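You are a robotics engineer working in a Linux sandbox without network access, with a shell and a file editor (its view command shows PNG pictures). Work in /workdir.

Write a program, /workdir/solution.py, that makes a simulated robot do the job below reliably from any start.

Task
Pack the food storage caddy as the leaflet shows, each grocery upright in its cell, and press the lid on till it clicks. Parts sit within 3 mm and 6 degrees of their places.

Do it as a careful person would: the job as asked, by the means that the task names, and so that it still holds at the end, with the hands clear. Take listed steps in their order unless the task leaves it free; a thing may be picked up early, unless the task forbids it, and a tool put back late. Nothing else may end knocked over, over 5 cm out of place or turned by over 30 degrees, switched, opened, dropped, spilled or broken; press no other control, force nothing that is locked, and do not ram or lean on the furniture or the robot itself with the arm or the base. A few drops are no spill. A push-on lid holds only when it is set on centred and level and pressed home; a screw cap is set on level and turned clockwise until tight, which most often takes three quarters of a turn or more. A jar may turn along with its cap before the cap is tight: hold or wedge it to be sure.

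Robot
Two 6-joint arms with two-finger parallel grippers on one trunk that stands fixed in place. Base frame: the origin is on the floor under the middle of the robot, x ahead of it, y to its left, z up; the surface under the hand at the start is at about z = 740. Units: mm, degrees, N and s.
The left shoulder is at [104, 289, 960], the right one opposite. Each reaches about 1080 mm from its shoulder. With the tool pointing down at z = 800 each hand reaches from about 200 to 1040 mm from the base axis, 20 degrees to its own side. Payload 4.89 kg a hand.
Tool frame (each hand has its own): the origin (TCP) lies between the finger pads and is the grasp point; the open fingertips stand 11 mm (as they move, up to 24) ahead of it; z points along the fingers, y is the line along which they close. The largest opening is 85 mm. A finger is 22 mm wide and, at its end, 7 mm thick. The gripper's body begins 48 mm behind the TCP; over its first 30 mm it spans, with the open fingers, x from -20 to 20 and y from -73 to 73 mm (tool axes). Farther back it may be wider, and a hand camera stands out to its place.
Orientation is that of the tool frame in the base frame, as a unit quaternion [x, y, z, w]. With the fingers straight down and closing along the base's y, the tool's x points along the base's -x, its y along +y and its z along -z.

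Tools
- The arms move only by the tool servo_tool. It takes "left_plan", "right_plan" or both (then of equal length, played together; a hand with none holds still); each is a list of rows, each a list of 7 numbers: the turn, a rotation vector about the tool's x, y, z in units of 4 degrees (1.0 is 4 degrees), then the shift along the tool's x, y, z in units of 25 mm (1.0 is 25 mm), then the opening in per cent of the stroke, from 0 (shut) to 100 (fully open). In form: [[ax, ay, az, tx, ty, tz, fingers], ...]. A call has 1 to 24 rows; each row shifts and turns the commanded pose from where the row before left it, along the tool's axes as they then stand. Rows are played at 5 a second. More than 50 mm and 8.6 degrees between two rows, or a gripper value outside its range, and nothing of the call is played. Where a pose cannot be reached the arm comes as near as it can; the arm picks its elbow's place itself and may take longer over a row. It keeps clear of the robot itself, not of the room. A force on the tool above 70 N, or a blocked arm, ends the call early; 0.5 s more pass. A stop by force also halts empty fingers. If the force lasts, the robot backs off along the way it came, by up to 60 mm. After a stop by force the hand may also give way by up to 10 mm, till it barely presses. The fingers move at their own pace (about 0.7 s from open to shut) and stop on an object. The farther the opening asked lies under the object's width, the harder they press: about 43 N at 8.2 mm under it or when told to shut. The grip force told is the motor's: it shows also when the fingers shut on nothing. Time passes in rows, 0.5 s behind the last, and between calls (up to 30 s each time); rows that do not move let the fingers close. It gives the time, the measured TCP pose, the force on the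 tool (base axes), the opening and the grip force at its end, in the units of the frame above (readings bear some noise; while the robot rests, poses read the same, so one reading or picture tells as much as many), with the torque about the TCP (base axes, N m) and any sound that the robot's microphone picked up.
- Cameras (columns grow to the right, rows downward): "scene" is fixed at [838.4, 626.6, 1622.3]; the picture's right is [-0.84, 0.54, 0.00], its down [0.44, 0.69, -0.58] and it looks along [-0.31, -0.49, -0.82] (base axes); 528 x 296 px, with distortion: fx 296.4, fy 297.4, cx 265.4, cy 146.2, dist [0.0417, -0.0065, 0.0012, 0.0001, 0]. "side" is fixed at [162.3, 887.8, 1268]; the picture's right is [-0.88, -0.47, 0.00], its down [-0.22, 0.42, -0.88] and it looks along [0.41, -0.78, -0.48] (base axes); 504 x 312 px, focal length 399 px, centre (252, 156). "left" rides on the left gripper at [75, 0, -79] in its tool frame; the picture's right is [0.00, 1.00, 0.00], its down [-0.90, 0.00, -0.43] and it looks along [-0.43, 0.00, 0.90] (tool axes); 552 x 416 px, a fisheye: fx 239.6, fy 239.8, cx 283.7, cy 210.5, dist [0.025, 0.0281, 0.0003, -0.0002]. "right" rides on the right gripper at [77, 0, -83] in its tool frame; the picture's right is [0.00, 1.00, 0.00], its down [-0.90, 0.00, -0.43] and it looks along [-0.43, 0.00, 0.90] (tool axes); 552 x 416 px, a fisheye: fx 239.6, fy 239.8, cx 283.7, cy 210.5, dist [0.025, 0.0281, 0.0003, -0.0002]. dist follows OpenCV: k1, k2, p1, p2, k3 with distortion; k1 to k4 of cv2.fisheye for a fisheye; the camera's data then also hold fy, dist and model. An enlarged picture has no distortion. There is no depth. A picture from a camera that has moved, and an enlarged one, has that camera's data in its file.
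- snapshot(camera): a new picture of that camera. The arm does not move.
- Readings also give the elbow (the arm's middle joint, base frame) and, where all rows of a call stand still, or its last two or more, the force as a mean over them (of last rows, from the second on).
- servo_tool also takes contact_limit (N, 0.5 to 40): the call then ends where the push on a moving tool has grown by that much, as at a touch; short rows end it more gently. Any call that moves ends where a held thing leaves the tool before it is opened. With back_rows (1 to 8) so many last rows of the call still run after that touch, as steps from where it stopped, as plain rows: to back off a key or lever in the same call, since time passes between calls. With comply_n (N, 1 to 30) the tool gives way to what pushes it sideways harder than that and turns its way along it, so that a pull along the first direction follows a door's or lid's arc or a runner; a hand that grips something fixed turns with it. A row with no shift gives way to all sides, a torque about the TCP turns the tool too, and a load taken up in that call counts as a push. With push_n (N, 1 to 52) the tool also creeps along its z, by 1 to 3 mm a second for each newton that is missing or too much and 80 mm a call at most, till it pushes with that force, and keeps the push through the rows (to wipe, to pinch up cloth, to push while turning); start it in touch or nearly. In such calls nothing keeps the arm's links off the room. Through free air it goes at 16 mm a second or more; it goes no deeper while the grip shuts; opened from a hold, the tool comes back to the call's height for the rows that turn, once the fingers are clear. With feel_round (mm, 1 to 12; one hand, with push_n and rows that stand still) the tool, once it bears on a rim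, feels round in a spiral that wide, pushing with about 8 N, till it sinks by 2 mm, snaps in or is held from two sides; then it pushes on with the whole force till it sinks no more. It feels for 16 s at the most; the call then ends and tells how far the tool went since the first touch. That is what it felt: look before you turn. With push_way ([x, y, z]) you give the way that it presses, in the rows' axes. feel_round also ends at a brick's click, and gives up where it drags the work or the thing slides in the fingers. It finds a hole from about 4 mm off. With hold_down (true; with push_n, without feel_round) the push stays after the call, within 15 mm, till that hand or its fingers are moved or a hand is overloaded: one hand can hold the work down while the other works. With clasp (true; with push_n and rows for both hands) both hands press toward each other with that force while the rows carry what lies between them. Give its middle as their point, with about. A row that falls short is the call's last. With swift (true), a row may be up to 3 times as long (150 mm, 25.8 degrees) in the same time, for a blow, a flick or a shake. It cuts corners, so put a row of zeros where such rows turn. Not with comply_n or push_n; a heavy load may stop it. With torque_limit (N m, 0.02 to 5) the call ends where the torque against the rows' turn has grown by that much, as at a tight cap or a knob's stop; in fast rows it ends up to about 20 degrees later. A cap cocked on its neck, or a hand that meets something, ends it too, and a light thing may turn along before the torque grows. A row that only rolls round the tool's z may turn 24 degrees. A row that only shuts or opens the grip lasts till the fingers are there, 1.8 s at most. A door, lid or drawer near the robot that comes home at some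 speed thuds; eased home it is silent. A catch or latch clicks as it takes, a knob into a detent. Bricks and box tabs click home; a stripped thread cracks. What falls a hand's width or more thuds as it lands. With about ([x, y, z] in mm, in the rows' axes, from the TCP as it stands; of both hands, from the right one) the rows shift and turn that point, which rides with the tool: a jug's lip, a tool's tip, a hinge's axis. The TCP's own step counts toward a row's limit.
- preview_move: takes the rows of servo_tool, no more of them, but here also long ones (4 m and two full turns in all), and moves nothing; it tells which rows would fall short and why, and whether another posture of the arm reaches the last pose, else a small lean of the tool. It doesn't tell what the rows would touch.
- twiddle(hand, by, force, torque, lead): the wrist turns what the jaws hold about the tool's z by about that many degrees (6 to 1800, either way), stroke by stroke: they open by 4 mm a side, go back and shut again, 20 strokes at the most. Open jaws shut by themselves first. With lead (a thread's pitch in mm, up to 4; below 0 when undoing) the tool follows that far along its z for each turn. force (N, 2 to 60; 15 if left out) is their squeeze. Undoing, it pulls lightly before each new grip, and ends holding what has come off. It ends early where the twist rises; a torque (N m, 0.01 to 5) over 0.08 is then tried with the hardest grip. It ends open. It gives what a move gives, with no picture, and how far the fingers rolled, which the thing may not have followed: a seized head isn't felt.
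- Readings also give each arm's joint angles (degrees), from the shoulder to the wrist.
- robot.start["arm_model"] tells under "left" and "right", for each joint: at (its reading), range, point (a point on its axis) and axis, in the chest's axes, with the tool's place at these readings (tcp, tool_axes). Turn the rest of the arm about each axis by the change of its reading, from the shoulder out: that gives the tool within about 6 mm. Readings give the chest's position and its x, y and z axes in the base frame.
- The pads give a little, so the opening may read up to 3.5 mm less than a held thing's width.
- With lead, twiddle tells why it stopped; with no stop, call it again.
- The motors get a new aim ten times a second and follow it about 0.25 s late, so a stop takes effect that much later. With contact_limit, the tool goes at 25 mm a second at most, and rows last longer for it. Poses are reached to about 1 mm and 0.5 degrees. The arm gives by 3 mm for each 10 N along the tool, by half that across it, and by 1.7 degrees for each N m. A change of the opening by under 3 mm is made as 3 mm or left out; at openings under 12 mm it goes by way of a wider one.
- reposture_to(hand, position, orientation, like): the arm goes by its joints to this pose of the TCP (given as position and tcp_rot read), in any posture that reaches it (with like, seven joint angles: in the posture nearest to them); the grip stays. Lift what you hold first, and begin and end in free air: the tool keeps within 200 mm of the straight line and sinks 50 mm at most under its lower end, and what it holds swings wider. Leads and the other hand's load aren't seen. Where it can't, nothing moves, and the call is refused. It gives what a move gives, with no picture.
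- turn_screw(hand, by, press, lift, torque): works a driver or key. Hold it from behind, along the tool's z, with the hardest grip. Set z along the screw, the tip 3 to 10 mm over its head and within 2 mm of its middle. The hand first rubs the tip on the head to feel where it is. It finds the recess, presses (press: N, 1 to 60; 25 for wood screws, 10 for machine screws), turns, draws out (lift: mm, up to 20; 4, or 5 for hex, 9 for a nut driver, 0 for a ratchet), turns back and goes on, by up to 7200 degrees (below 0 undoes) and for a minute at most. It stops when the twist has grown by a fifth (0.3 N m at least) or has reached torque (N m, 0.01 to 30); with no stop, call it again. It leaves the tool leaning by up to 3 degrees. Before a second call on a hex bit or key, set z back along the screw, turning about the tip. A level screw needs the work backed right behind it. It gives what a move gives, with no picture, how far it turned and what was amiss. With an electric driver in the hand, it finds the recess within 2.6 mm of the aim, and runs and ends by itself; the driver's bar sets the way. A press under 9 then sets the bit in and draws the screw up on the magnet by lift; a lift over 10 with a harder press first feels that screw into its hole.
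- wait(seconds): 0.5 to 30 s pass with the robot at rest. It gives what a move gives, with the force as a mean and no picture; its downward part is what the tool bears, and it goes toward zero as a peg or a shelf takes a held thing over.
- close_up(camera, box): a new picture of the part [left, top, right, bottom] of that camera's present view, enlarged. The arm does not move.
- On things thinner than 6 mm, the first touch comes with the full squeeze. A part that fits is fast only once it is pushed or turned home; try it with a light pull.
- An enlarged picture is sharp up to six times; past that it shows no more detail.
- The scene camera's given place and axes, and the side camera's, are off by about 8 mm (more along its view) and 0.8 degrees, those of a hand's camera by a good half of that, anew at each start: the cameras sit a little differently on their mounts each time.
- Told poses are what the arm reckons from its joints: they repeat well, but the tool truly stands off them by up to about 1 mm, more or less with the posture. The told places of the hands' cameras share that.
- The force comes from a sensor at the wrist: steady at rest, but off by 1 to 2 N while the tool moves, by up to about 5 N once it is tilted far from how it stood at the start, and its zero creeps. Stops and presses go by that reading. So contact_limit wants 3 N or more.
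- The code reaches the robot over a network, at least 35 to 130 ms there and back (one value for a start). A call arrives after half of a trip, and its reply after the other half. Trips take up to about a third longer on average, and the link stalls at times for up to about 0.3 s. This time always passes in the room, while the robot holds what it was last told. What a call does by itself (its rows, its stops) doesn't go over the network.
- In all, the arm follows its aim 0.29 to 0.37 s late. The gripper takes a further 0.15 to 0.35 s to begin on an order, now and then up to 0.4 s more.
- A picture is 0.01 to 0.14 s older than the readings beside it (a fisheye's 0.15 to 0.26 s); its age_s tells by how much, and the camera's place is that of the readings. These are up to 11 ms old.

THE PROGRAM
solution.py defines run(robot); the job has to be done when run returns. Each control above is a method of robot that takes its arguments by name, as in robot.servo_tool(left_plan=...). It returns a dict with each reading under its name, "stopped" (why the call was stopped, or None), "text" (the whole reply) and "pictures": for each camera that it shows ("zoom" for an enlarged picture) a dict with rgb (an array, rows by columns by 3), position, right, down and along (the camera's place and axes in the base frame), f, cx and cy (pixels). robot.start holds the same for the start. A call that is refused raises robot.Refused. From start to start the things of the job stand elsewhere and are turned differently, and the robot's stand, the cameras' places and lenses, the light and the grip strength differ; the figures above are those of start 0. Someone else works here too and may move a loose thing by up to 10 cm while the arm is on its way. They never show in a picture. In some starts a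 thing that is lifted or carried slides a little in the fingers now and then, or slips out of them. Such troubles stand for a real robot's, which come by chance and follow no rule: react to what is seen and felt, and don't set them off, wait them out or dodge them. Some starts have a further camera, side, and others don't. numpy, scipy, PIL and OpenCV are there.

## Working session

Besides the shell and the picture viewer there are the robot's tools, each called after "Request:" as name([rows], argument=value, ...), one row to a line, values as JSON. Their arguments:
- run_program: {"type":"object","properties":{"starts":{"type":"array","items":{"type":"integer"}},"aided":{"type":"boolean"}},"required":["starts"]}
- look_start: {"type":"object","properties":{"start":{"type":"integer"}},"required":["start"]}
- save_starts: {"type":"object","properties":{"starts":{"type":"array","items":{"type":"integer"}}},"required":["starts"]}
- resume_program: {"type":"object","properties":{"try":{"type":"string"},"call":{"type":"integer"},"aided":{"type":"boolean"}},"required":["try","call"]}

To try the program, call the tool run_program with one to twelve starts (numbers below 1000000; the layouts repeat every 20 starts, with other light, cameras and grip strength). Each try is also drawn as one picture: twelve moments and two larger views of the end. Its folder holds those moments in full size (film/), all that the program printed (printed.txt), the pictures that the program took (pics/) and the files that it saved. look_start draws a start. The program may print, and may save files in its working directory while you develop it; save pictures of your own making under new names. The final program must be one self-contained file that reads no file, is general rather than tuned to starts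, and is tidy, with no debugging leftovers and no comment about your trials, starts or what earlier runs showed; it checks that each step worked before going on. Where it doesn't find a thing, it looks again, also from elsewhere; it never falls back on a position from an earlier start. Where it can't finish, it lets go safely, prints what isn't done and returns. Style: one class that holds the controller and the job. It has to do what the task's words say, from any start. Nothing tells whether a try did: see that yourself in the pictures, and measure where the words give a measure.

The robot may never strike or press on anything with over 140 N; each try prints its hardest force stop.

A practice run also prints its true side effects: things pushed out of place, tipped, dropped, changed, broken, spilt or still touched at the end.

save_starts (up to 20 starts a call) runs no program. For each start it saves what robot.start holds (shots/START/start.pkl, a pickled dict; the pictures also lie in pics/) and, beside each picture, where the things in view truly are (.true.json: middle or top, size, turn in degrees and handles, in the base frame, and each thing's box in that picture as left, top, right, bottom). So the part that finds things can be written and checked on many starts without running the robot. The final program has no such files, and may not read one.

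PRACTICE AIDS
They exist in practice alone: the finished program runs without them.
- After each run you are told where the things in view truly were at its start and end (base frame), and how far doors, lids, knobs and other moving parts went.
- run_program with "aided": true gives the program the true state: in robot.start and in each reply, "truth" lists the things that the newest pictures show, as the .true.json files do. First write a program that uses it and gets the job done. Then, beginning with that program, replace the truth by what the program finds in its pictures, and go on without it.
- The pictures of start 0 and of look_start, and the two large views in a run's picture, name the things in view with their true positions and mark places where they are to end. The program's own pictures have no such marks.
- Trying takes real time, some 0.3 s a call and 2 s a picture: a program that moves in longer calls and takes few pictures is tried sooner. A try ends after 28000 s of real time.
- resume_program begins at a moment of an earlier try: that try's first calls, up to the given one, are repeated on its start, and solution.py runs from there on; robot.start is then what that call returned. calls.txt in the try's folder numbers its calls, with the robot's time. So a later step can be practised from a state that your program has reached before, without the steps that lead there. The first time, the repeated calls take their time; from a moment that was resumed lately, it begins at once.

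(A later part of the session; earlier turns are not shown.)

Request:
run_program(starts=[56,58,61,62], aided=true)

```text
start 56: the program ran to its end; ended at 710 s after 466 calls; force stops 0; side effects: none; picture: runs/035_start56/film.png
truly, at the start (base frame, mm): storage caddy middle [543.0, 1.0, 770.0], turned -82.0 degrees; long partition middle [762.0, 328.0, 780.0], turned -91.0 degrees; short partition middle [727.0, 329.0, 780.0], turned -91.0 degrees; short partition middle [692.0, 329.0, 780.0], turned -91.0 degrees; tomato paste can middle [489.0, -168.0, 783.0], turned -71.0 degrees; tomato paste can middle [627.0, -185.0, 783.0], turned 45.0 degrees; saltine stack middle [719.0, -220.0, 783.0], turned -110.0 degrees; saltine stack middle [714.0, -90.0, 783.0], turned 1.0 degrees; salsa jar middle [823.0, -223.0, 780.0], turned 167.0 degrees; salsa jar middle [377.0, -173.0, 780.0], turned 117.0 degrees; caddy lid middle [431.0, 290.0, 777.0], turned 149.0 degrees; sardine tin middle [512.0, -385.0, 750.0], turned -2.0 degrees; partition block middle [726.0, 329.0, 748.0], turned -91.0 degrees; leaflet middle [894.0, 65.0, 873.0], turned -91.0 degrees; hot sauce bottle middle [637.0, 493.0, 799.0], turned -105.0 degrees; medium sauce bottle middle [555.0, 493.0, 799.0], turned -115.0 degrees
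truly, at the end (base frame, mm): storage caddy middle [542.0, 1.0, 770.0], turned -82.0 degrees; long partition middle [762.0, 328.0, 780.0], turned -91.0 degrees; short partition middle [727.0, 329.0, 780.0], turned -91.0 degrees; short partition middle [692.0, 329.0, 780.0], turned -91.0 degrees; tomato paste can middle [489.0, -168.0, 783.0], turned -71.0 degrees; tomato paste can middle [630.0, -184.0, 783.0], turned 46.0 degrees; saltine stack middle [484.0, -170.0, 869.0], turned -152.0 degrees; saltine stack middle [509.0, -4.0, 787.0], turned 8.0 degrees; salsa jar middle [519.0, -70.0, 784.0], turned -140.0 degrees; salsa jar middle [618.0, -182.0, 866.0], turned 30.0 degrees; caddy lid middle [431.0, 290.0, 777.0], turned 149.0 degrees; sardine tin middle [512.0, -385.0, 750.0], turned -2.0 degrees; mild sauce bottle middle [555.0, 575.0, 799.0], turned -55.0 degrees; price ticket middle [482.0, 575.0, 770.0], turned -90.0 degrees; medium sauce bottle middle [555.0, 493.0, 799.0], turned -115.0 degrees; price ticket middle [482.0, 497.0, 770.0], turned -90.0 degrees
truly, parts that move: yellow mailer left back ear turns from 90 (shut) to 0 (open) degrees: 0 at the start, 0 to 0 on the way, 0 at the end; yellow mailer left outer wall turns from 90 (shut) to 0 (open) degrees: 0 at the start, 0 to 0 on the way, 0 at the end; yellow mailer left wall top turns from 90 (shut) to 0 (open) degrees: 0 at the start, 0 to 0 on the way, 0 at the end; yellow mailer left lid wing turns from 90 (shut) to 0 (open) degrees: 0 at the start, 0 to 0 on the way, 0 at the end; yellow mailer left inner wall turns from 90 (shut) to 0 (open) degrees: 0 at the start, 0 to 0 on the way, 0 at the end
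Looking for the saltine stack.
Setback: the right hand did not get through (stopped in row 4 (right hand): the force on the tool changed by as much as was asked).
Setback: the right hand did not get through (stopped in row 4 (right hand): the force on the tool changed by as much as was asked).
Setback: the right hand did not get through (stopped in row 4 (right hand): the force on the tool changed by as much as was asked).
Setback: the right hand did not get through (stopped in row 4 (right hand): the force on the tool changed by as much as was asked).
Setback: the right hand did not get through (stopped in row 4 (right hand): the force on the tool changed by as much as was asked).
saltine stack at caddy standing 6
Looking for the saltine stack.
Looking for the jar.
Setback: the right hand did not get through (stopped in row 5 (right hand): the force on the tool changed by as much as was asked).
Setback: the right hand did not get through (stopped in row 6 (right hand): the force on the tool changed by as much as was asked).
Setback: the right hand did not get through (stopped in row 6 (right hand): the force on the tool changed by as much as was asked).
Setback: the right hand did not get through (stopped in row 6 (right hand): the force on the tool changed by as much as was asked).
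Setback: the right hand did not get through (stopped in row 5 (right hand): the force on the tool changed by as much as was asked).
jar at caddy standing 6

start 58: the program ran to its end; ended at 383 s after 242 calls; force stops 0; side effects: none; picture: runs/035_start58/film.png
truly, at the start (base frame, mm): storage caddy middle [678.0, 5.0, 770.0], turned 174.0 degrees; long partition middle [805.0, 283.0, 780.0], turned -96.0 degrees; short partition middle [770.0, 287.0, 780.0], turned -96.0 degrees; short partition middle [735.0, 290.0, 780.0], turned -96.0 degrees; tomato paste can middle [508.0, 48.0, 783.0], turned 114.0 degrees; tomato paste can middle [813.0, -272.0, 783.0], turned 55.0 degrees; saltine stack middle [642.0, -139.0, 783.0], turned 134.0 degrees; saltine stack middle [406.0, -11.0, 783.0], turned 168.0 degrees; salsa jar middle [731.0, -130.0, 780.0], turned -71.0 degrees; salsa jar middle [658.0, -335.0, 780.0], turned -132.0 degrees; caddy lid middle [569.0, 245.0, 777.0], turned 139.0 degrees; medium sauce bottle middle [605.0, 443.0, 799.0], turned -115.0 degrees; hot sauce bottle middle [687.0, 443.0, 799.0], turned -105.0 degrees; price ticket middle [532.0, 447.0, 770.0], turned -90.0 degrees; mild sauce bottle middle [769.0, 443.0, 799.0], turned -80.0 degrees; mild sauce bottle middle [605.0, 525.0, 799.0], turned -55.0 degrees
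truly, at the end (base frame, mm): storage caddy middle [678.0, 5.0, 770.0], turned 174.0 degrees; long partition middle [805.0, 283.0, 780.0], turned -96.0 degrees; short partition middle [770.0, 287.0, 780.0], turned -96.0 degrees; short partition middle [735.0, 290.0, 780.0], turned -96.0 degrees; tomato paste can middle [507.0, 48.0, 783.0], turned 114.0 degrees; tomato paste can middle [813.0, -272.0, 783.0], turned 55.0 degrees; saltine stack middle [504.0, 50.0, 869.0], turned 1.0 degrees; saltine stack middle [682.0, 38.0, 787.0], turned -96.0 degrees; salsa jar middle [731.0, -130.0, 780.0], turned -71.0 degrees; salsa jar middle [658.0, -335.0, 780.0], turned -132.0 degrees; caddy lid middle [569.0, 245.0, 777.0], turned 139.0 degrees; yellow mailer left wall top middle [414.0, -570.0, 741.0], turned to 0.0 degrees (shut 90.0, open 0.0); yellow mailer left inner wall middle [414.0, -536.0, 741.0], turned to 0.0 degrees (shut 90.0, open 0.0); yellow mailer left outer wall middle [414.0, -605.0, 741.0], turned to 0.0 degrees (shut 90.0, open 0.0); yellow mailer left back ear middle [506.0, -613.0, 741.0], turned to 0.0 degrees (shut 90.0, open 0.0); yellow mailer left front ear middle [322.0, -613.0, 741.0], turned to -0.0 degrees (shut 90.0, open 0.0)
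truly, parts that move: yellow mailer left wall top turns from 90 (shut) to 0 (open) degrees: 0 at the start, 0 to 0 on the way, 0 at the end; yellow mailer left inner wall turns from 90 (shut) to 0 (open) degrees: 0 at the start, 0 to 0 on the way, 0 at the end; yellow mailer left outer wall turns from 90 (shut) to 0 (open) degrees: 0 at the start, 0 to 0 on the way, 0 at the end; yellow mailer left back ear turns from 90 (shut) to 0 (open) degrees: 0 at the start, 0 to 0 on the way, 0 at the end; yellow mailer left front ear turns from 90 (shut) to 0 (open) degrees: -0 at the start, -0 to -0 on the way, -0 at the end
Looking for the saltine stack.
Setback: the left hand did not get through (stopped in row 5 (left hand): the force on the tool changed by as much as was asked).
Setback: the left hand did not get through (stopped in row 4 (left hand): the force on the tool changed by as much as was asked).
Setback: the left hand did not get through (stopped in row 4 (left hand): the force on the tool changed by as much as was asked).
Setback: the left hand did not get through (stopped in row 4 (left hand): the force on the tool changed by as much as was asked).
Setback: the left hand did not get through (stopped in row 4 (left hand): the force on the tool changed by as much as was asked).
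saltine stack at caddy standing 6

start 61: the program ran to its end; ended at 480 s after 295 calls; force stops 0; side effects: none; picture: runs/035_start61/film.png
truly, at the start (base frame, mm): storage caddy middle [529.0, 31.0, 770.0], turned -27.0 degrees; long partition middle [775.0, 336.0, 780.0], turned -71.0 degrees; short partition middle [742.0, 325.0, 780.0], turned -71.0 degrees; short partition middle [709.0, 314.0, 780.0], turned -71.0 degrees; tomato paste can middle [782.0, -53.0, 783.0], turned -156.0 degrees; tomato paste can middle [805.0, -177.0, 783.0], turned 112.0 degrees; saltine stack middle [595.0, -171.0, 783.0], turned -94.0 degrees; saltine stack middle [711.0, 91.0, 783.0], turned -174.0 degrees; salsa jar middle [902.0, -237.0, 780.0], turned 114.0 degrees; salsa jar middle [549.0, -250.0, 780.0], turned -13.0 degrees; caddy lid middle [476.0, 326.0, 777.0], turned -27.0 degrees; medium sauce bottle middle [605.0, 493.0, 799.0], turned -115.0 degrees; hot sauce bottle middle [687.0, 493.0, 799.0], turned -105.0 degrees; partition block middle [741.0, 325.0, 748.0], turned -71.0 degrees; price ticket middle [532.0, 497.0, 770.0], turned -90.0 degrees; mild sauce bottle middle [769.0, 493.0, 799.0], turned -80.0 degrees
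truly, at the end (base frame, mm): storage caddy middle [529.0, 31.0, 770.0], turned -27.0 degrees; long partition middle [775.0, 336.0, 780.0], turned -71.0 degrees; short partition middle [742.0, 325.0, 780.0], turned -71.0 degrees; short partition middle [711.0, 315.0, 780.0], turned -71.0 degrees; tomato paste can middle [782.0, -53.0, 783.0], turned -156.0 degrees; tomato paste can middle [805.0, -177.0, 783.0], turned 112.0 degrees; saltine stack middle [817.0, 134.0, 764.0], turned 177.0 degrees; saltine stack middle [514.0, 2.0, 787.0], turned -117.0 degrees; salsa jar middle [902.0, -237.0, 780.0], turned 114.0 degrees; salsa jar middle [563.0, 121.0, 780.0], turned -34.0 degrees; caddy lid middle [475.0, 326.0, 777.0], turned -27.0 degrees; price ticket middle [532.0, 653.0, 770.0], turned -90.0 degrees; hot sauce bottle middle [605.0, 657.0, 799.0], turned -45.0 degrees; shelf deck middle [629.0, 840.0, 758.0], turned -90.0 degrees; price ticket middle [532.0, 575.0, 770.0], turned -90.0 degrees; ticket block middle [532.0, 575.0, 749.0], turned -90.0 degrees
truly, parts that move: yellow mailer left outer wall turns from 90 (shut) to 0 (open) degrees: 0 at the start, 0 to 0 on the way, 0 at the end; yellow mailer left wall top turns from 90 (shut) to 0 (open) degrees: 0 at the start, 0 to 0 on the way, 0 at the end; yellow mailer left back ear turns from 90 (shut) to 0 (open) degrees: 0 at the start, 0 to 0 on the way, 0 at the end; yellow mailer left inner wall turns from 90 (shut) to 0 (open) degrees: 0 at the start, 0 to 0 on the way, 0 at the end; yellow mailer left front ear turns from 90 (shut) to 0 (open) degrees: -0 at the start, -0 to -0 on the way, -0 at the end; yellow mailer left lid wing turns from 90 (shut) to 0 (open) degrees: 0 at the start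, 0 to 0 on the way, 0 at the end
Looking for the saltine stack.
Setback: the left hand did not get through (stopped in row 5 (left hand): the force on the tool changed by as much as was asked).
Setback: the left hand did not get through (stopped in row 5 (left hand): the force on the tool changed by as much as was asked).
Setback: the left hand did not get through (stopped in row 5 (left hand): the force on the tool changed by as much as was asked).
Setback: the left hand did not get through (stopped in row 5 (left hand): the force on the tool changed by as much as was asked).
Setback: the left hand did not get through (stopped in row 5 (left hand): the force on the tool changed by as much as was asked).
saltine stack at caddy standing 6
Looking for the saltine stack.
  return _methods._mean(a, axis=axis, dtype=dtype,
  ret = um.true_divide(
tion_base_impl.py", line 4866, in _quantile
    slices_having_nans = np.isnan(arr[-1, ...])
                                  ~~~^^^^^^^^^
IndexError: index -1 is out of bounds for axis 0 with size 0

start 62: the program ran to its end; ended at 1078 s after 637 calls; force stops 0; side effects: none; picture: runs/035_start62/film.png
truly, at the start (base frame, mm): storage caddy middle [576.0, -38.0, 770.0], turned -172.0 degrees; long partition middle [765.0, 233.0, 780.0], turned -95.0 degrees; short partition middle [730.0, 236.0, 780.0], turned -95.0 degrees; short partition middle [695.0, 239.0, 780.0], turned -95.0 degrees; tomato paste can middle [755.0, -15.0, 783.0], turned -28.0 degrees; tomato paste can middle [743.0, -376.0, 783.0], turned -105.0 degrees; saltine stack middle [670.0, -274.0, 783.0], turned -19.0 degrees; saltine stack middle [546.0, -266.0, 783.0], turned 41.0 degrees; salsa jar middle [743.0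, -221.0, 780.0], turned 91.0 degrees; salsa jar middle [444.0, -322.0, 780.0], turned 163.0 degrees; caddy lid middle [437.0, 180.0, 777.0], turned 88.0 degrees; medium sauce bottle middle [605.0, 443.0, 799.0], turned -115.0 degrees; price ticket middle [532.0, 447.0, 770.0], turned -90.0 degrees; partition block middle [728.0, 236.0, 748.0], turned -95.0 degrees; hot sauce bottle middle [687.0, 443.0, 799.0], turned -105.0 degrees; sardine tin middle [562.0, -435.0, 750.0], turned -2.0 degrees
truly, at the end (base frame, mm): storage caddy middle [576.0, -38.0, 770.0], turned -172.0 degrees; long partition middle [765.0, 233.0, 780.0], turned -95.0 degrees; short partition middle [730.0, 236.0, 780.0], turned -95.0 degrees; short partition middle [695.0, 239.0, 780.0], turned -95.0 degrees; tomato paste can middle [599.0, -133.0, 783.0], turned -19.0 degrees; tomato paste can middle [744.0, -377.0, 783.0], turned -105.0 degrees; saltine stack middle [600.0, 191.0, 783.0], turned 89.0 degrees; saltine stack middle [570.0, -4.0, 787.0], turned -82.0 degrees; salsa jar middle [754.0, -373.0, 866.0], turned -174.0 degrees; salsa jar middle [506.0, -14.0, 784.0], turned 126.0 degrees; caddy lid middle [437.0, 180.0, 777.0], turned 88.0 degrees; sardine tin middle [562.0, -435.0, 750.0], turned -2.0 degrees; yellow mailer left lid wing middle [599.0, -625.0, 741.0], turned to 0.0 degrees (shut 90.0, open 0.0); price ticket middle [532.0, 525.0, 770.0], turned -90.0 degrees; price ticket middle [532.0, 603.0, 770.0], turned -90.0 degrees; mild sauce bottle middle [605.0, 525.0, 799.0], turned -55.0 degrees
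truly, parts that move: yellow mailer left wall top turns from 90 (shut) to 0 (open) degrees: 0 at the start, 0 to 0 on the way, 0 at the end; yellow mailer left inner wall turns from 90 (shut) to 0 (open) degrees: 0 at the start, 0 to 0 on the way, 0 at the end; yellow mailer left outer wall turns from 90 (shut) to 0 (open) degrees: 0 at the start, 0 to 0 on the way, 0 at the end; yellow mailer left back ear turns from 90 (shut) to 0 (open) degrees: 0 at the start, 0 to 0 on the way, 0 at the end; yellow mailer left front ear turns from 90 (shut) to 0 (open) degrees: -0 at the start, -0 to -0 on the way, -0 at the end; yellow mailer left lid wing turns from 90 (shut) to 0 (open) degrees: 0 at the start, 0 to 0 on the way, 0 at the end
Looking for the saltine stack.
Setback: the right hand did not get through (stopped in row 5 (right hand): the force on the tool changed by as much as was asked).
Setback: the right hand did not get through (stopped in row 5 (right hand): the force on the tool changed by as much as was asked).
Setback: the right hand did not get through (stopped in row 5 (right hand): the force on the tool changed by as much as was asked).
Setback: the right hand did not get through (stopped in row 5 (right hand): the force on the tool changed by as much as was asked).
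Setback: the saltine stack is not where it was.
saltine stack at lid lost 6
Looking for the saltine stack.
Looking for the jar.
Setback: the right hand did not get through (stopped in row 6 (right hand): the force on the tool changed by as much as was asked).
Setback: the right hand did not get through (stopped in row 6 (right hand): the force on the tool changed by as much as was asked).
Setback: the right hand did not get through (stopped in row 6 (right hand): the force on the tool changed by as much as was asked).
Setback: the right hand did not get through (stopped in row 6 (right hand): the force on the tool changed by as much as was asked).
Setback: the right hand did not get through (stopped in row 6 (right hand): the force on the tool changed by as much as was asked).
jar at caddy standing 6
Looking for the can.
Looking for the jar.
Setback: the can was in the fingers' way.
Looking for the can.
Setback: the can was in the fingers' way.
Looking for the can.
Setback: the can was in the fingers' way.
Looking for the can.
Setback: the can was in the fingers' way.
olution.py", line 1520, in search
    if s.nsearch > s.most: raise TimeoutError('too many searches')
                           ^^^^^^^^^^^^^^^^^^^^^^^^^^^^^^^^^^^^^^^
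TimeoutError: too many searches
```

```bash
cd /workdir; ls; ls runs | tail -20; wc -l dev/main.py; cat dev/x_wall.py
```

```text
__pycache__
dev
pics
runs
shots
solution.py
start0
v
029_start70
030_start54
031_start54
032_start37
033_start71
033_start72
033_start73
033_start74
033_start75
033_start76
034_start71
034_start72
034_start74
034_start75
034_start76
034_start77
035_start56
035_start58
035_start61
035_start62
1456 dev/main.py

class Wall(Dev):
    most = 12
    def lay(s, name, wall):
        thing = next(t for t in s.things if t.name == name and not getattr(t, 'done', 0)); thing.done = 1
        hx, hy = wall.kind.footprint; r = thing.kind.footprint[0]; best = None
        for side, d, x0 in product((1, -1), (1, -1), (-70, -50, -30)):
            at = levelled(wall.pose) @ pose((d * x0, side * (hy + r + 2), 0)); at[2, 3] = TABLE
            strip = placed(at, box(np.arange(-50, 120, 8) * d, np.arange(-10, 60, 8) * side, [5]))
            c = s.hindrance([o for o in s.others(thing) if o is not wall], strip)
            p = s.plan(thing, at)
            if best is None or c + p.cost < best[0]: best = (c + p.cost, at, d, p)
        _, at, d, p = best; s.note('LAY', name, wall.name, best[0], at[:3, 3])
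        if best[0] > 8: return None
        s.pick(thing, p); t = s.handier(s.hand, at, thing.grip); s.travel(raised(t, CARRY) @ thing.grip, rest=2); s.measure_held()
        s.travel(raised(t, CARRY) @ thing.grip, rest=2); s.lower(t); s.release()
        yaw = wrapped(yaw_of(at), 180); z = 72 + fingertip(0)
        a = downward(placed(at, (-d * 48, 0, z)), yaw); b = downward(placed(at, (d * 25, 0, z)), yaw)
        s.travel(raised(a, 60), opening=0, rest=3, roughly=True); s.move(a, step=15); s.move(b, step=20); s.move(raised(b, 80), rest=4)
        thing.state = 'lost'; thing.pose = at @ pose((d * 60, 0, 0)); thing.origin = None
        return thing
    def test(s):
        s.take_stock(); lid = s.things[-1]; s.use_for(lid.pose[:2, 3])
        s.stand_at(downward((*lid.pose[:2, 3], 930))); s.measure(lid, STANDING)
        order = [('can', s.caddy), ('saltine stack', lid), ('jar', s.caddy), ('can', lid), ('saltine stack', s.caddy)]
        k = int(abs(s.caddy.pose[0, 3])) % 5; done = 0
        for name, wall in order[k:] + order[:k]:
            if done == 3: break
            try: thing = s.lay(name, wall)
            except s.setbacks as e: s.note('SETBACK lay', e); thing = None
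            if not thing: continue
            done += 1; s.nsearch = 0; s.most = 5
            step = next(st for st in s.steps_left() if st.name == name)
            while thing.state != 'packed' and step.attempts < 6: s.pack(step)
            print(name, 'at', wall.name, thing.state, step.attempts)
def run(robot):
    d = Wall(robot)
    try: d.test()
    except Exception: d.note(traceback.format_exc()); print(traceback.format_exc()[-200:])
    d.save()
```

```bash
cd /workdir; sed -n 1,420p dev/main.py
```

```text
"""Packs the food storage caddy as its leaflet shows and presses the lid on.

Units are mm, degrees and N. A pose is a 4 x 4 matrix in the base frame. A thing's own
frame lies in the middle of its foot, with x along its length and z up.
"""
from contextlib import suppress
from itertools import combinations, product
from types import SimpleNamespace

import cv2
import numpy as np
from numpy.linalg import inv, norm
from scipy.optimize import least_squares
from scipy.spatial import KDTree
from scipy.spatial.transform import Rotation


def pose(position=(0, 0, 0), turn=(0, 0, 0)):
    matrix = np.eye(4)
    matrix[:3, :3] = Rotation.from_rotvec(turn, degrees=True).as_matrix()
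    matrix[:3, 3] = position
    return matrix


def downward(position, yaw=0, lean=0):
    """A tool pose with the fingers down; a lean tips them away from the camera's side."""
    return pose(position, (0, 0, yaw)) @ pose(turn=(0, 180 - lean, 0))


def raised(matrix, by):
    return pose((0, 0, by)) @ matrix


def placed(matrix, points):
    return np.asarray(points, float) @ matrix[:3, :3].T + matrix[:3, 3]


def turn_of(matrix):
    return Rotation.from_matrix(matrix[:3, :3]).as_rotvec(degrees=True)


def yaw_of(matrix):
    return np.degrees(np.arctan2(-matrix[0, 1], matrix[1, 1]))


def tilt_of(matrix):
    """How far a pose's z is off the vertical, whether it points up or down."""
    return np.degrees(np.arccos(min(1, abs(matrix[2, 2]))))


def wrapped(angle, period=360):
    return (angle + period / 2) % period - period / 2


def apart(first, second):
    return norm(first[:2, 3] - second[:2, 3])


def upright(matrix, yaw):
    return pose(matrix[:3, 3], (0, 0, yaw))


def levelled(matrix):
    return upright(matrix, yaw_of(matrix))


def upended(thing):
    return thing.pose @ pose((0, 0, thing.kind.height), (180, 0, 0))


def outside(x, y, yaw, half_x, half_y):
    """How far points lie outside a turned rectangle, or a disc if half_y is None."""
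    if half_y is None:
        return np.hypot(x, y) - half_x
    turned = (x + 1j * y) * np.exp(-1j * np.radians(yaw))
    return np.maximum(abs(turned.real) - half_x, abs(turned.imag) - half_y)


def fingertip(gap):
    """How far the fingertips stand ahead of the TCP at this opening."""
    return np.interp(gap, (0, 25, 51, 70, STROKE), (23.8, 23.3, 20.7, 16.5, 10.8))


def box(xs, ys, zs):
    return np.array(list(product(xs, ys, zs)), float)


def rounded(half_x, half_y, radius, *heights):
    """Points round a rectangle with rounded corners, at each of the heights."""
    angles = np.radians(np.arange(0, 360, 7.5 if radius > 10 else 22.5) + 3.75)
    way = np.c_[np.cos(angles), np.sin(angles)]
    rim = way * radius + np.sign(way) * (half_x - radius, half_y - radius)
    return np.vstack([np.c_[rim, np.full(len(rim), z)] for z in heights])


def circles(radius, *heights):
    return rounded(radius, radius, radius, *heights)


def top_edges(*spans):
    """The upper faces of a partition: its tab and, on both sides, the spans of its body."""
    sides = [box(np.multiply(span, side), (-1.5, 1.5), [50]) for span in spans for side in (1, -1)]
    return [box((-13, 13), (-1.5, 1.5), [70])] + sides


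def plate(colour, half):
    """The body and the tab of a partition."""
    return [(colour, box((-half, half), (-1.5, 1.5), (0, 50))),
            (colour, np.r_[box((-18, 18), [0], [50]), box((-13, 13), [0], [70])])]


def gripper(gap):
    """Points on the fingers, the body and the camera of a hand, in its tool frame."""
    half, tip = gap / 2, fingertip(gap)
    side = np.r_[box(np.linspace(-11, 11, 5), (half, half + 7), np.linspace(-10, tip, 6)),
                 box((-7, 7), [half + 13], np.linspace(-10, tip - 7, 4)),
                 box((-18, 0, 18), (half + 2, half + 12, half + 22), [-15]),
                 box((-20, 0, 20), (half + 12, half + 32), [-40]),
                 box((-20, 0, 20), (0, 25, 50, 73), (-48, -78)),
                 box((50, 75, 100), (0, 25), (-55, -100))]
    return np.r_[side, side * (1, -1, 1), circles(45, -100, -150, -200)[::4]]


def lettering(word, width, height):
    """A word as it is printed, at four pixels to the millimetre."""
    image = cv2.putText(np.zeros((60, 400), np.uint8), word, (5, 45), cv2.FONT_HERSHEY_SIMPLEX, 1.5, 255, 5)
    x, y, w, h = cv2.boundingRect(image)
    image = cv2.resize(image[y:y + h, x:x + w], (4 * width, 4 * height), interpolation=cv2.INTER_AREA)
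    return cv2.GaussianBlur(np.pad(image, 8).astype(np.float32), (0, 0), 1.5)


SIDE = {"left": 1, "right": -1}
OTHER = {"left": "right", "right": "left"}
TABLE = 740.0
CARRY = 125.0           # height of a carried thing's foot over the table
FLOOR = 4.0             # thickness of the caddy's floor
TAB = 34.0              # width of a partition's tab
STROKE = 85.3
MEETING = (480, 0, 1010)    # where one hand passes a thing to the other
ATTEMPTS = 15
HOPELESS = 45           # the cost from which on a hold is not tried
GROCERIES = ("saltine stack", "can", "jar")

# An outline is found where its tint falls by about its contrast from the inside to the outside.
# The tint weighs red, green and blue, each relative to the table's, and a redness that holds in shadow.
GREEN = ((-1, 1, 0, 0), 0.2)
BLUE = ((0, -1, 1, 0), 0.2)
RED = ((0, 0, 0, 1), 0.3)
NOT_RED = ((0, 0, 0, -1), 0.3)
CREAM = ((1, 0, 0, 0), 0.3)
FROSTED = ((0.5, -0.7, 0.5, 0), 0.06)
ANY = (None, 0.25)

# marks: how a thing is told from afar, as (colour, height, half length, half width or None
#   for a disc, weight of that patch, weight against the same colour round it).
# parts: convex point sets with their colours, by which it is told however it lies.
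# outlines: convex point sets with their tints, by which it is measured from near.
# crest: the footprint of what stands up over its body.
# period: the turn after which it is the same again; 0 for a round thing.
# depth: how far below its top the fingertips take it; gape: their opening on the way there.
KINDS = {
    "caddy": SimpleNamespace(
        period=180, height=60, base=0, body=rounded(102, 68.5, 4, 0, 60), footprint=(102, 68.5), crest=None,
        parts=[], carried=None,
        marks=[("other", 3, 100, 66, 0.5, 0.5), ("other", 58, 100, 66, 0.5, 0.5),
               ("grey", 3, 100, 66, 0.3, 0), ("blue", 68, 30, 30, -2, 0)],
        outlines=[(rounded(102, 68.5, 4, 58.6), FROSTED), (rounded(102, 68.5, 4, 1, 58.6), FROSTED)]),
    "long partition": SimpleNamespace(
        period=180, height=70, base=5, body=box((-97.5, 97.5), (-1.5, 1.5), (0, 50)), footprint=(97.5, 1.5),
        crest=(18, 1.5), width=3, depth=15, gape=20, free=14, parts=plate("blue", 97.5),
        marks=[("blue", 45, 95, 2, 1, 1), ("wood", 17, 95, 20, 0.5, 0)],
        outlines=[(face, BLUE) for face in top_edges((18, 29), (38, 97.5))], carried=None),
    "short partition": SimpleNamespace(
        period=180, height=70, base=5, body=box((-64, 64), (-1.5, 1.5), (0, 50)), footprint=(64, 1.5),
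        crest=(18, 1.5), width=3, depth=15, gape=20, free=14, parts=plate("green", 64),
        marks=[("green", 45, 62, 2, 1, 1), ("wood", 17, 95, 20, 1, 0)],
        outlines=[(face, GREEN) for face in top_edges((18, 64))], carried=None),
    "saltine stack": SimpleNamespace(
        period=90, height=86, base=0, body=rounded(24.5, 24.5, 3, 0, 86), footprint=(24.3, 24.3),
        crest=None, width=48.5, depth=24, gape=70, free=58,
        parts=[("cream", box((-24, 24), (-24, 24), (0.5, 85.5)))],
        marks=[("cream", 86, 22, 22, 0.6, 0), ("cream", 40, 22, 22, 0.4, 0),
               ("other", 86, 22, 22, 0, 0.7), ("red", 35, 26, None, -2, 0)],
        outlines=[(np.r_[rounded(24.3, 24.3, 3, 83), rounded(22, 22, 2, 86)], CREAM)],
        carried=[(np.r_[rounded(24.3, 24.3, 3, 3, 83), rounded(22, 22, 2, 86)], ANY)]),
    "can": SimpleNamespace(
        period=0, height=86, base=0, body=circles(26, 0, 86), footprint=(26.2, None),
        crest=None, width=52, depth=24, gape=72, free=62,
        parts=[("red", circles(26, 5, 68)[::3]), ("cream", circles(26, 68, 82)[::3]),
               ("grey", circles(25, 85.5)[::3])],
        marks=[("grey", 86, 23, None, 0.7, 0.7), ("red", 35, 26, None, 2, 0)],
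        outlines=[(circles(26.4, 86), ANY), (circles(26.2, 67.3), NOT_RED), (circles(26.2, 5, 67.3), RED)],
        carried=[(circles(26.2, 67.3), NOT_RED), (circles(26.2, 5, 67.3), RED)]),
    "jar": SimpleNamespace(
        period=0, height=80, base=0, body=circles(26, 0, 80), footprint=(26, None),
        crest=None, width=49, depth=18, gape=70, free=59,
        parts=[("green", circles(25, 64, 80)[::3]), ("red or green", circles(25.5, 1, 79)[::3]),
               ("red", circles(25, 1, 60)[::3])],
        marks=[("green", 80, 22, None, 1, 1)],
        outlines=[(circles(24.4, 79), GREEN)],
        carried=[(np.r_[circles(24.5, 79), circles(25.6, 64)], GREEN)]),
    "lid": SimpleNamespace(
        period=180, height=74, base=0, body=rounded(106, 72.5, 4, 0, 52), footprint=(106, 72.5),
        crest=(35, 7), width=13, depth=18, gape=40, free=35,
        parts=3 * [("blue", box((-34, 34), (-6.5, 6.5), (51, 73)))]
        + [("other", np.r_[box((-106, 106), (-72, 72), [1]), box((-102, 102), (-68, 68), [50])])],
        marks=[("blue", 68, 31, 5, 0.7, 0.7), ("grey", 45, 95, 62, 0.4, 0)],
        outlines=[(np.r_[rounded(34.5, 6.8, 3, 51.2, 70.5), rounded(32.5, 4.8, 2, 73.5)], BLUE)], carried=None),
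}
RACK = SimpleNamespace(body=box((-105, 105), (-53, 53), (0, 16)), footprint=(105, 53), crest=None)

# The leaflet, in the caddy's frame (its label is on the -y wall): each part's foot, and the
# yaw of the hand that sets it there clear of the partitions' tabs.
LEAFLET = [
    ("long partition", (0, 0, FLOOR), 0),
    ("short partition", (-33.5, 0, FLOOR), 90),
    ("short partition", (33.5, 0, FLOOR), 90),
    ("saltine stack", (0, -33.5, FLOOR), 90),
    ("saltine stack", (0, 33.5, FLOOR), 90),
    ("can", (-67, -33.5, FLOOR), 45),
    ("can", (-67, 33.5, FLOOR), -45),
    ("jar", (67, -33.5, FLOOR), -45),
    ("jar", (67, 33.5, FLOOR), 45),
    ("lid", (0, 0, 51), 0),
]

# How far a fit may take a thing from its guess: along and about its own x, y and z.
STEADY = np.array([2.5, 2.5, 1.5, 0.1, 0.1, 1])
STANDING = np.array([10, 10, 1.5, 0.1, 0.1, 6])
LEANING = np.array([15, 8, 1.5, 4, 0.5, 4])
SEATED = np.array([6, 6, 4, 1, 1, 4])
HELD = np.array([3, 1, 14, 0.3, 0.4, 1])
EDGE_ON = np.array([0.3, 1, 3, 0.3, 0.1, 1])
ASKEW = np.array([16, 1, 14, 1, 15, 2])
OFFERED = np.array([12, 6, 3, 4, 4, 4])

# Distance, yaw and lean of the views that are taken round a spot.
STEEP = [(420, 0, 0), (330, -70, 0), (290, -35, -15), (330, 0, -25), (290, 35, -15), (330, 70, 0), (330, 0, 20)]
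ASLANT = [(420, 0, 0), (330, -80, 20), (300, -40, 10), (330, 0, -35), (300, 40, 10), (330, 80, 20), (330, 0, 25)]


class CaddyPacker:
    def __init__(self, robot):
        self.robot = robot
        self.setbacks = (RuntimeError, robot.Refused)
        self.reading = robot.start
        self.aim = {hand: self.tool(hand) for hand in SIDE}
        self.opening = dict.fromkeys(SIDE, STROKE)
        self.hand = None
        self.held = None
        self.heard = ""
        self.chance = np.random.default_rng(0)
        self.steps = [SimpleNamespace(name=name, seat=pose(foot, (0, 0, yaw)), attempts=0, stuck=0, tolerance=1.8)
                      for name, foot, yaw in LEAFLET]
        self.things = []
        self.caddy = self.rack = self.foreign = None
        self.lens, self.bracket, self.mount, self.table_colour = {}, {}, {}, {}
        for hand in SIDE:
            picture = robot.start["pictures"][hand]
            self.lens[hand] = self.view_of(picture, hand)
            told = self.lens[hand].told
            self.bracket[hand] = inv(self.tool(hand)) @ told
            self.mount[hand] = pose(placed(inv(told), picture["position"]))

    # ---------------------------------------------------------------- moving

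    def tool(self, hand):
        turn = Rotation.from_quat(self.reading[hand + "_tcp_rot"]).as_rotvec(degrees=True)
        return pose(self.reading[hand + "_position"], turn)

    def wrist(self, hand, tool):
        """At this tool pose: how much farther the arm could stretch, and the roll of its last joint."""
        shoulder = np.add(self.reading["chest position"], self.robot.start["arm_model"][hand]["point"][0])
        centre = tool[:3, 3] - 242 * tool[:3, 2] - shoulder
        bearing = np.arctan2(centre[1], centre[0]) + SIDE[hand] * np.arcsin(134 / max(134, norm(centre[:2])))
        link = np.cross(tool[:3, 2], (-np.sin(bearing), np.cos(bearing), 0))
        link /= norm(link)
        x, y, _ = -link @ tool[:3, :3]
        return SimpleNamespace(spare=817 - norm(centre - 100 * link), roll=np.degrees(np.arctan2(y, x)))

    def move(self, goal, opening=None, step=45, rest=0, **options):
        """Takes the working hand straight to a pose; tells why it stopped short, if it did."""
        hand, start = self.hand, self.aim[self.hand]
        if opening is not None:
            self.opening[hand] = opening
        fingers = float(np.clip(100 * self.opening[hand] / STROKE, 0, 100))
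        shift, turn = goal[:3, 3] - start[:3, 3], turn_of(inv(start) @ goal)
        count = max(1, int(np.ceil(max(norm(shift) / step, norm(turn) / 8))))
        rows = []
        for i in range(count):
            axes = (start @ pose(turn=turn * i / count))[:3, :3]
            rows.append([*(turn / count / 4).tolist(), *(shift @ axes / count / 25).tolist(), fingers])
        rows += [[0, 0, 0, 0, 0, 0, fingers]] * rest
        for i in range(0, len(rows), 24):
            self.reading = self.robot.servo_tool(**{hand + "_plan": rows[i:i + 24]}, **options)
            self.heard += str(self.reading.get("heard") or "")
            stopped = self.reading["stopped"]
            if not stopped and "out of reach" in self.reading["text"]:
                stopped = "out of reach"
            if stopped:
                break
        error = inv(goal) @ self.tool(hand)
        astray = stopped or norm(error[:3, 3]) > 2.5 or norm(turn_of(error)) > 0.8
        self.aim[hand] = self.tool(hand) if astray else goal
        empty = self.reading[hand + "_gripper_width"] < self.opening[hand] + 1.3 or "left the tool" in str(stopped)
        if self.held and empty:
            raise self.mislaid(self.let_go(), "slipped out of the fingers")
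        return stopped

    def go(self, goal, roughly=False, **options):
        """A move through free air, which has to get there or, roughly, as near as the arm can."""
        for _ in range(2):
            stopped = self.move(goal, **options)
            if stopped and not (roughly and stopped == "out of reach"):
                raise RuntimeError(f"the {self.hand} hand did not get through ({stopped.split(';')[0]})")
            if stopped or self.aim[self.hand] is goal:
                break

    def settle(self, goal):
        """Goes to a pose and takes out the servo's remaining error."""
        self.go(goal, rest=1)
        for _ in range(3):
            error = inv(self.tool(self.hand)) @ goal
            if norm(error[:2, 3]) < 0.35 and norm(turn_of(error)) < 0.2:
                break
            self.go(self.aim[self.hand] @ pose(0.7 * error[:3, 3], 0.7 * turn_of(error)), rest=1)

    def level(self):
        """The height from which on the hand and its load pass over all things."""
        return TABLE + CARRY + (max(45, self.held.grip[2, 3]) if self.held else 45)

    def rise(self):
        start = self.aim[self.hand]
        if start[2, 3] < self.level() - 5:
            self.move(raised(start, self.level() - start[2, 3]), step=25)

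    def travel(self, goal, **options):
        """Goes to a pose over the tops of all things, and the wrist by way of its middle."""
        far = apart(self.aim[self.hand], goal) > 15 or norm(turn_of(inv(self.aim[self.hand]) @ goal)) > 15
        if far:
            self.rise()
        over = raised(goal, max(0, self.level() - goal[2, 3]))
        for _ in range(2):
            start = self.aim[self.hand]
            roll = self.wrist(self.hand, goal).roll - self.wrist(self.hand, start).roll
            if abs(roll) > 120:
                self.go(pose((over[:3, 3] - start[:3, 3]) / 2) @ start @ pose(turn=(0, 0, -roll / 2)), roughly=True)
        if far and goal[2, 3] < self.level() - 5:
            self.go(over, roughly=True)
        self.go(goal, **options)

    def park(self):
        self.travel(downward((450, 560 * SIDE[self.hand], 1100)), opening=STROKE)

    def use(self, hand):
        """Makes this the working hand; the other one waits at its own side."""
        if hand != self.hand:
            if self.hand:
                self.park()
            self.hand = hand

    def use_for(self, spot):
        """Changes to the hand on a spot's side, if this one is empty and would be awkward over it."""
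        if not self.held and self.effort(self.hand, downward((*spot, self.level() + 100))) > 0:
            self.use("left" if spot[1] > 0 else "right")

    # ---------------------------------------------------------------- cameras

    def view_of(self, picture, hand):
        told = np.eye(4)
        axes = np.transpose([picture["right"], picture["down"], picture["along"]])
        told[:3, :3] = Rotation.from_matrix(axes).as_matrix()
        told[:3, 3] = self.reading[hand + "_position"]
        return SimpleNamespace(
            hand=hand, told=told, rgb=picture["rgb"], gap=self.reading[hand + "_gripper_width"],
            held=self.held, focal=np.array([picture["f"], picture.get("fy", picture["f"])]),
            centre=np.array([picture["cx"], picture["cy"]]) - 0.5,
            bend=picture["dist"][:4] if picture.get("model") == "fisheye" else None)

    def eye(self, view):
        return view.told @ self.mount[view.hand]

    @staticmethod
    def bent(lens, angle):
        return angle * np.polyval([*lens.bend[::-1], 1], angle ** 2)

    def pixels(self, lens, points):
        """Where points, given in a camera's own frame, lie in its picture."""
        if lens.bend is None:
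            scale = 1 / np.maximum(points[..., 2], 1e-3)
        else:
            aside = np.hypot(points[..., 0], points[..., 1]) + 1e-9
            scale = self.bent(lens, np.arctan2(aside, points[..., 2])) / aside
        return points[..., :2] * scale[..., None] * lens.focal + lens.centre

    def rays(self, lens, pixels):
        """The directions, in a fisheye camera's own frame, that its pixels look along."""
        flat = (np.asarray(pixels, float) - lens.centre) / lens.focal
        aside = norm(flat, axis=-1, keepdims=True) + 1e-9
        angles = np.linspace(0, 1.6, 2000)
        angle = np.interp(aside, self.bent(lens, angles), angles)
        return np.concatenate([flat / aside * np.sin(angle), np.cos(angle)], -1)

    def project(self, view, points):
        return self.pixels(view, placed(inv(self.eye(view)), points))

    @staticmethod
    def sample(image, pixels):
        return cv2.remap(image, np.array(pixels, np.float32, ndmin=3), None, cv2.INTER_LINEAR)

    def snapshot(self):
        return self.view_of(self.robot.snapshot(camera=self.hand)["pictures"][self.hand], self.hand)

    def close_up(self, points):
        """An enlarged picture that takes in these points."""
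        hand, lens = self.hand, self.lens[self.hand]
        seen = placed(inv(self.tool(hand) @ self.bracket[hand] @ self.mount[hand]), points)
        flat = np.clip(seen[:, :2] / np.maximum(seen[:, 2:], 1), (-1.3, -0.9), (1.3, 0.75))
        middle, half = (flat.max(0) + flat.min(0)) / 2, np.ptp(flat, axis=0).max() / 2 + 0.08
        wanted = np.r_[middle - half, middle + half]
```

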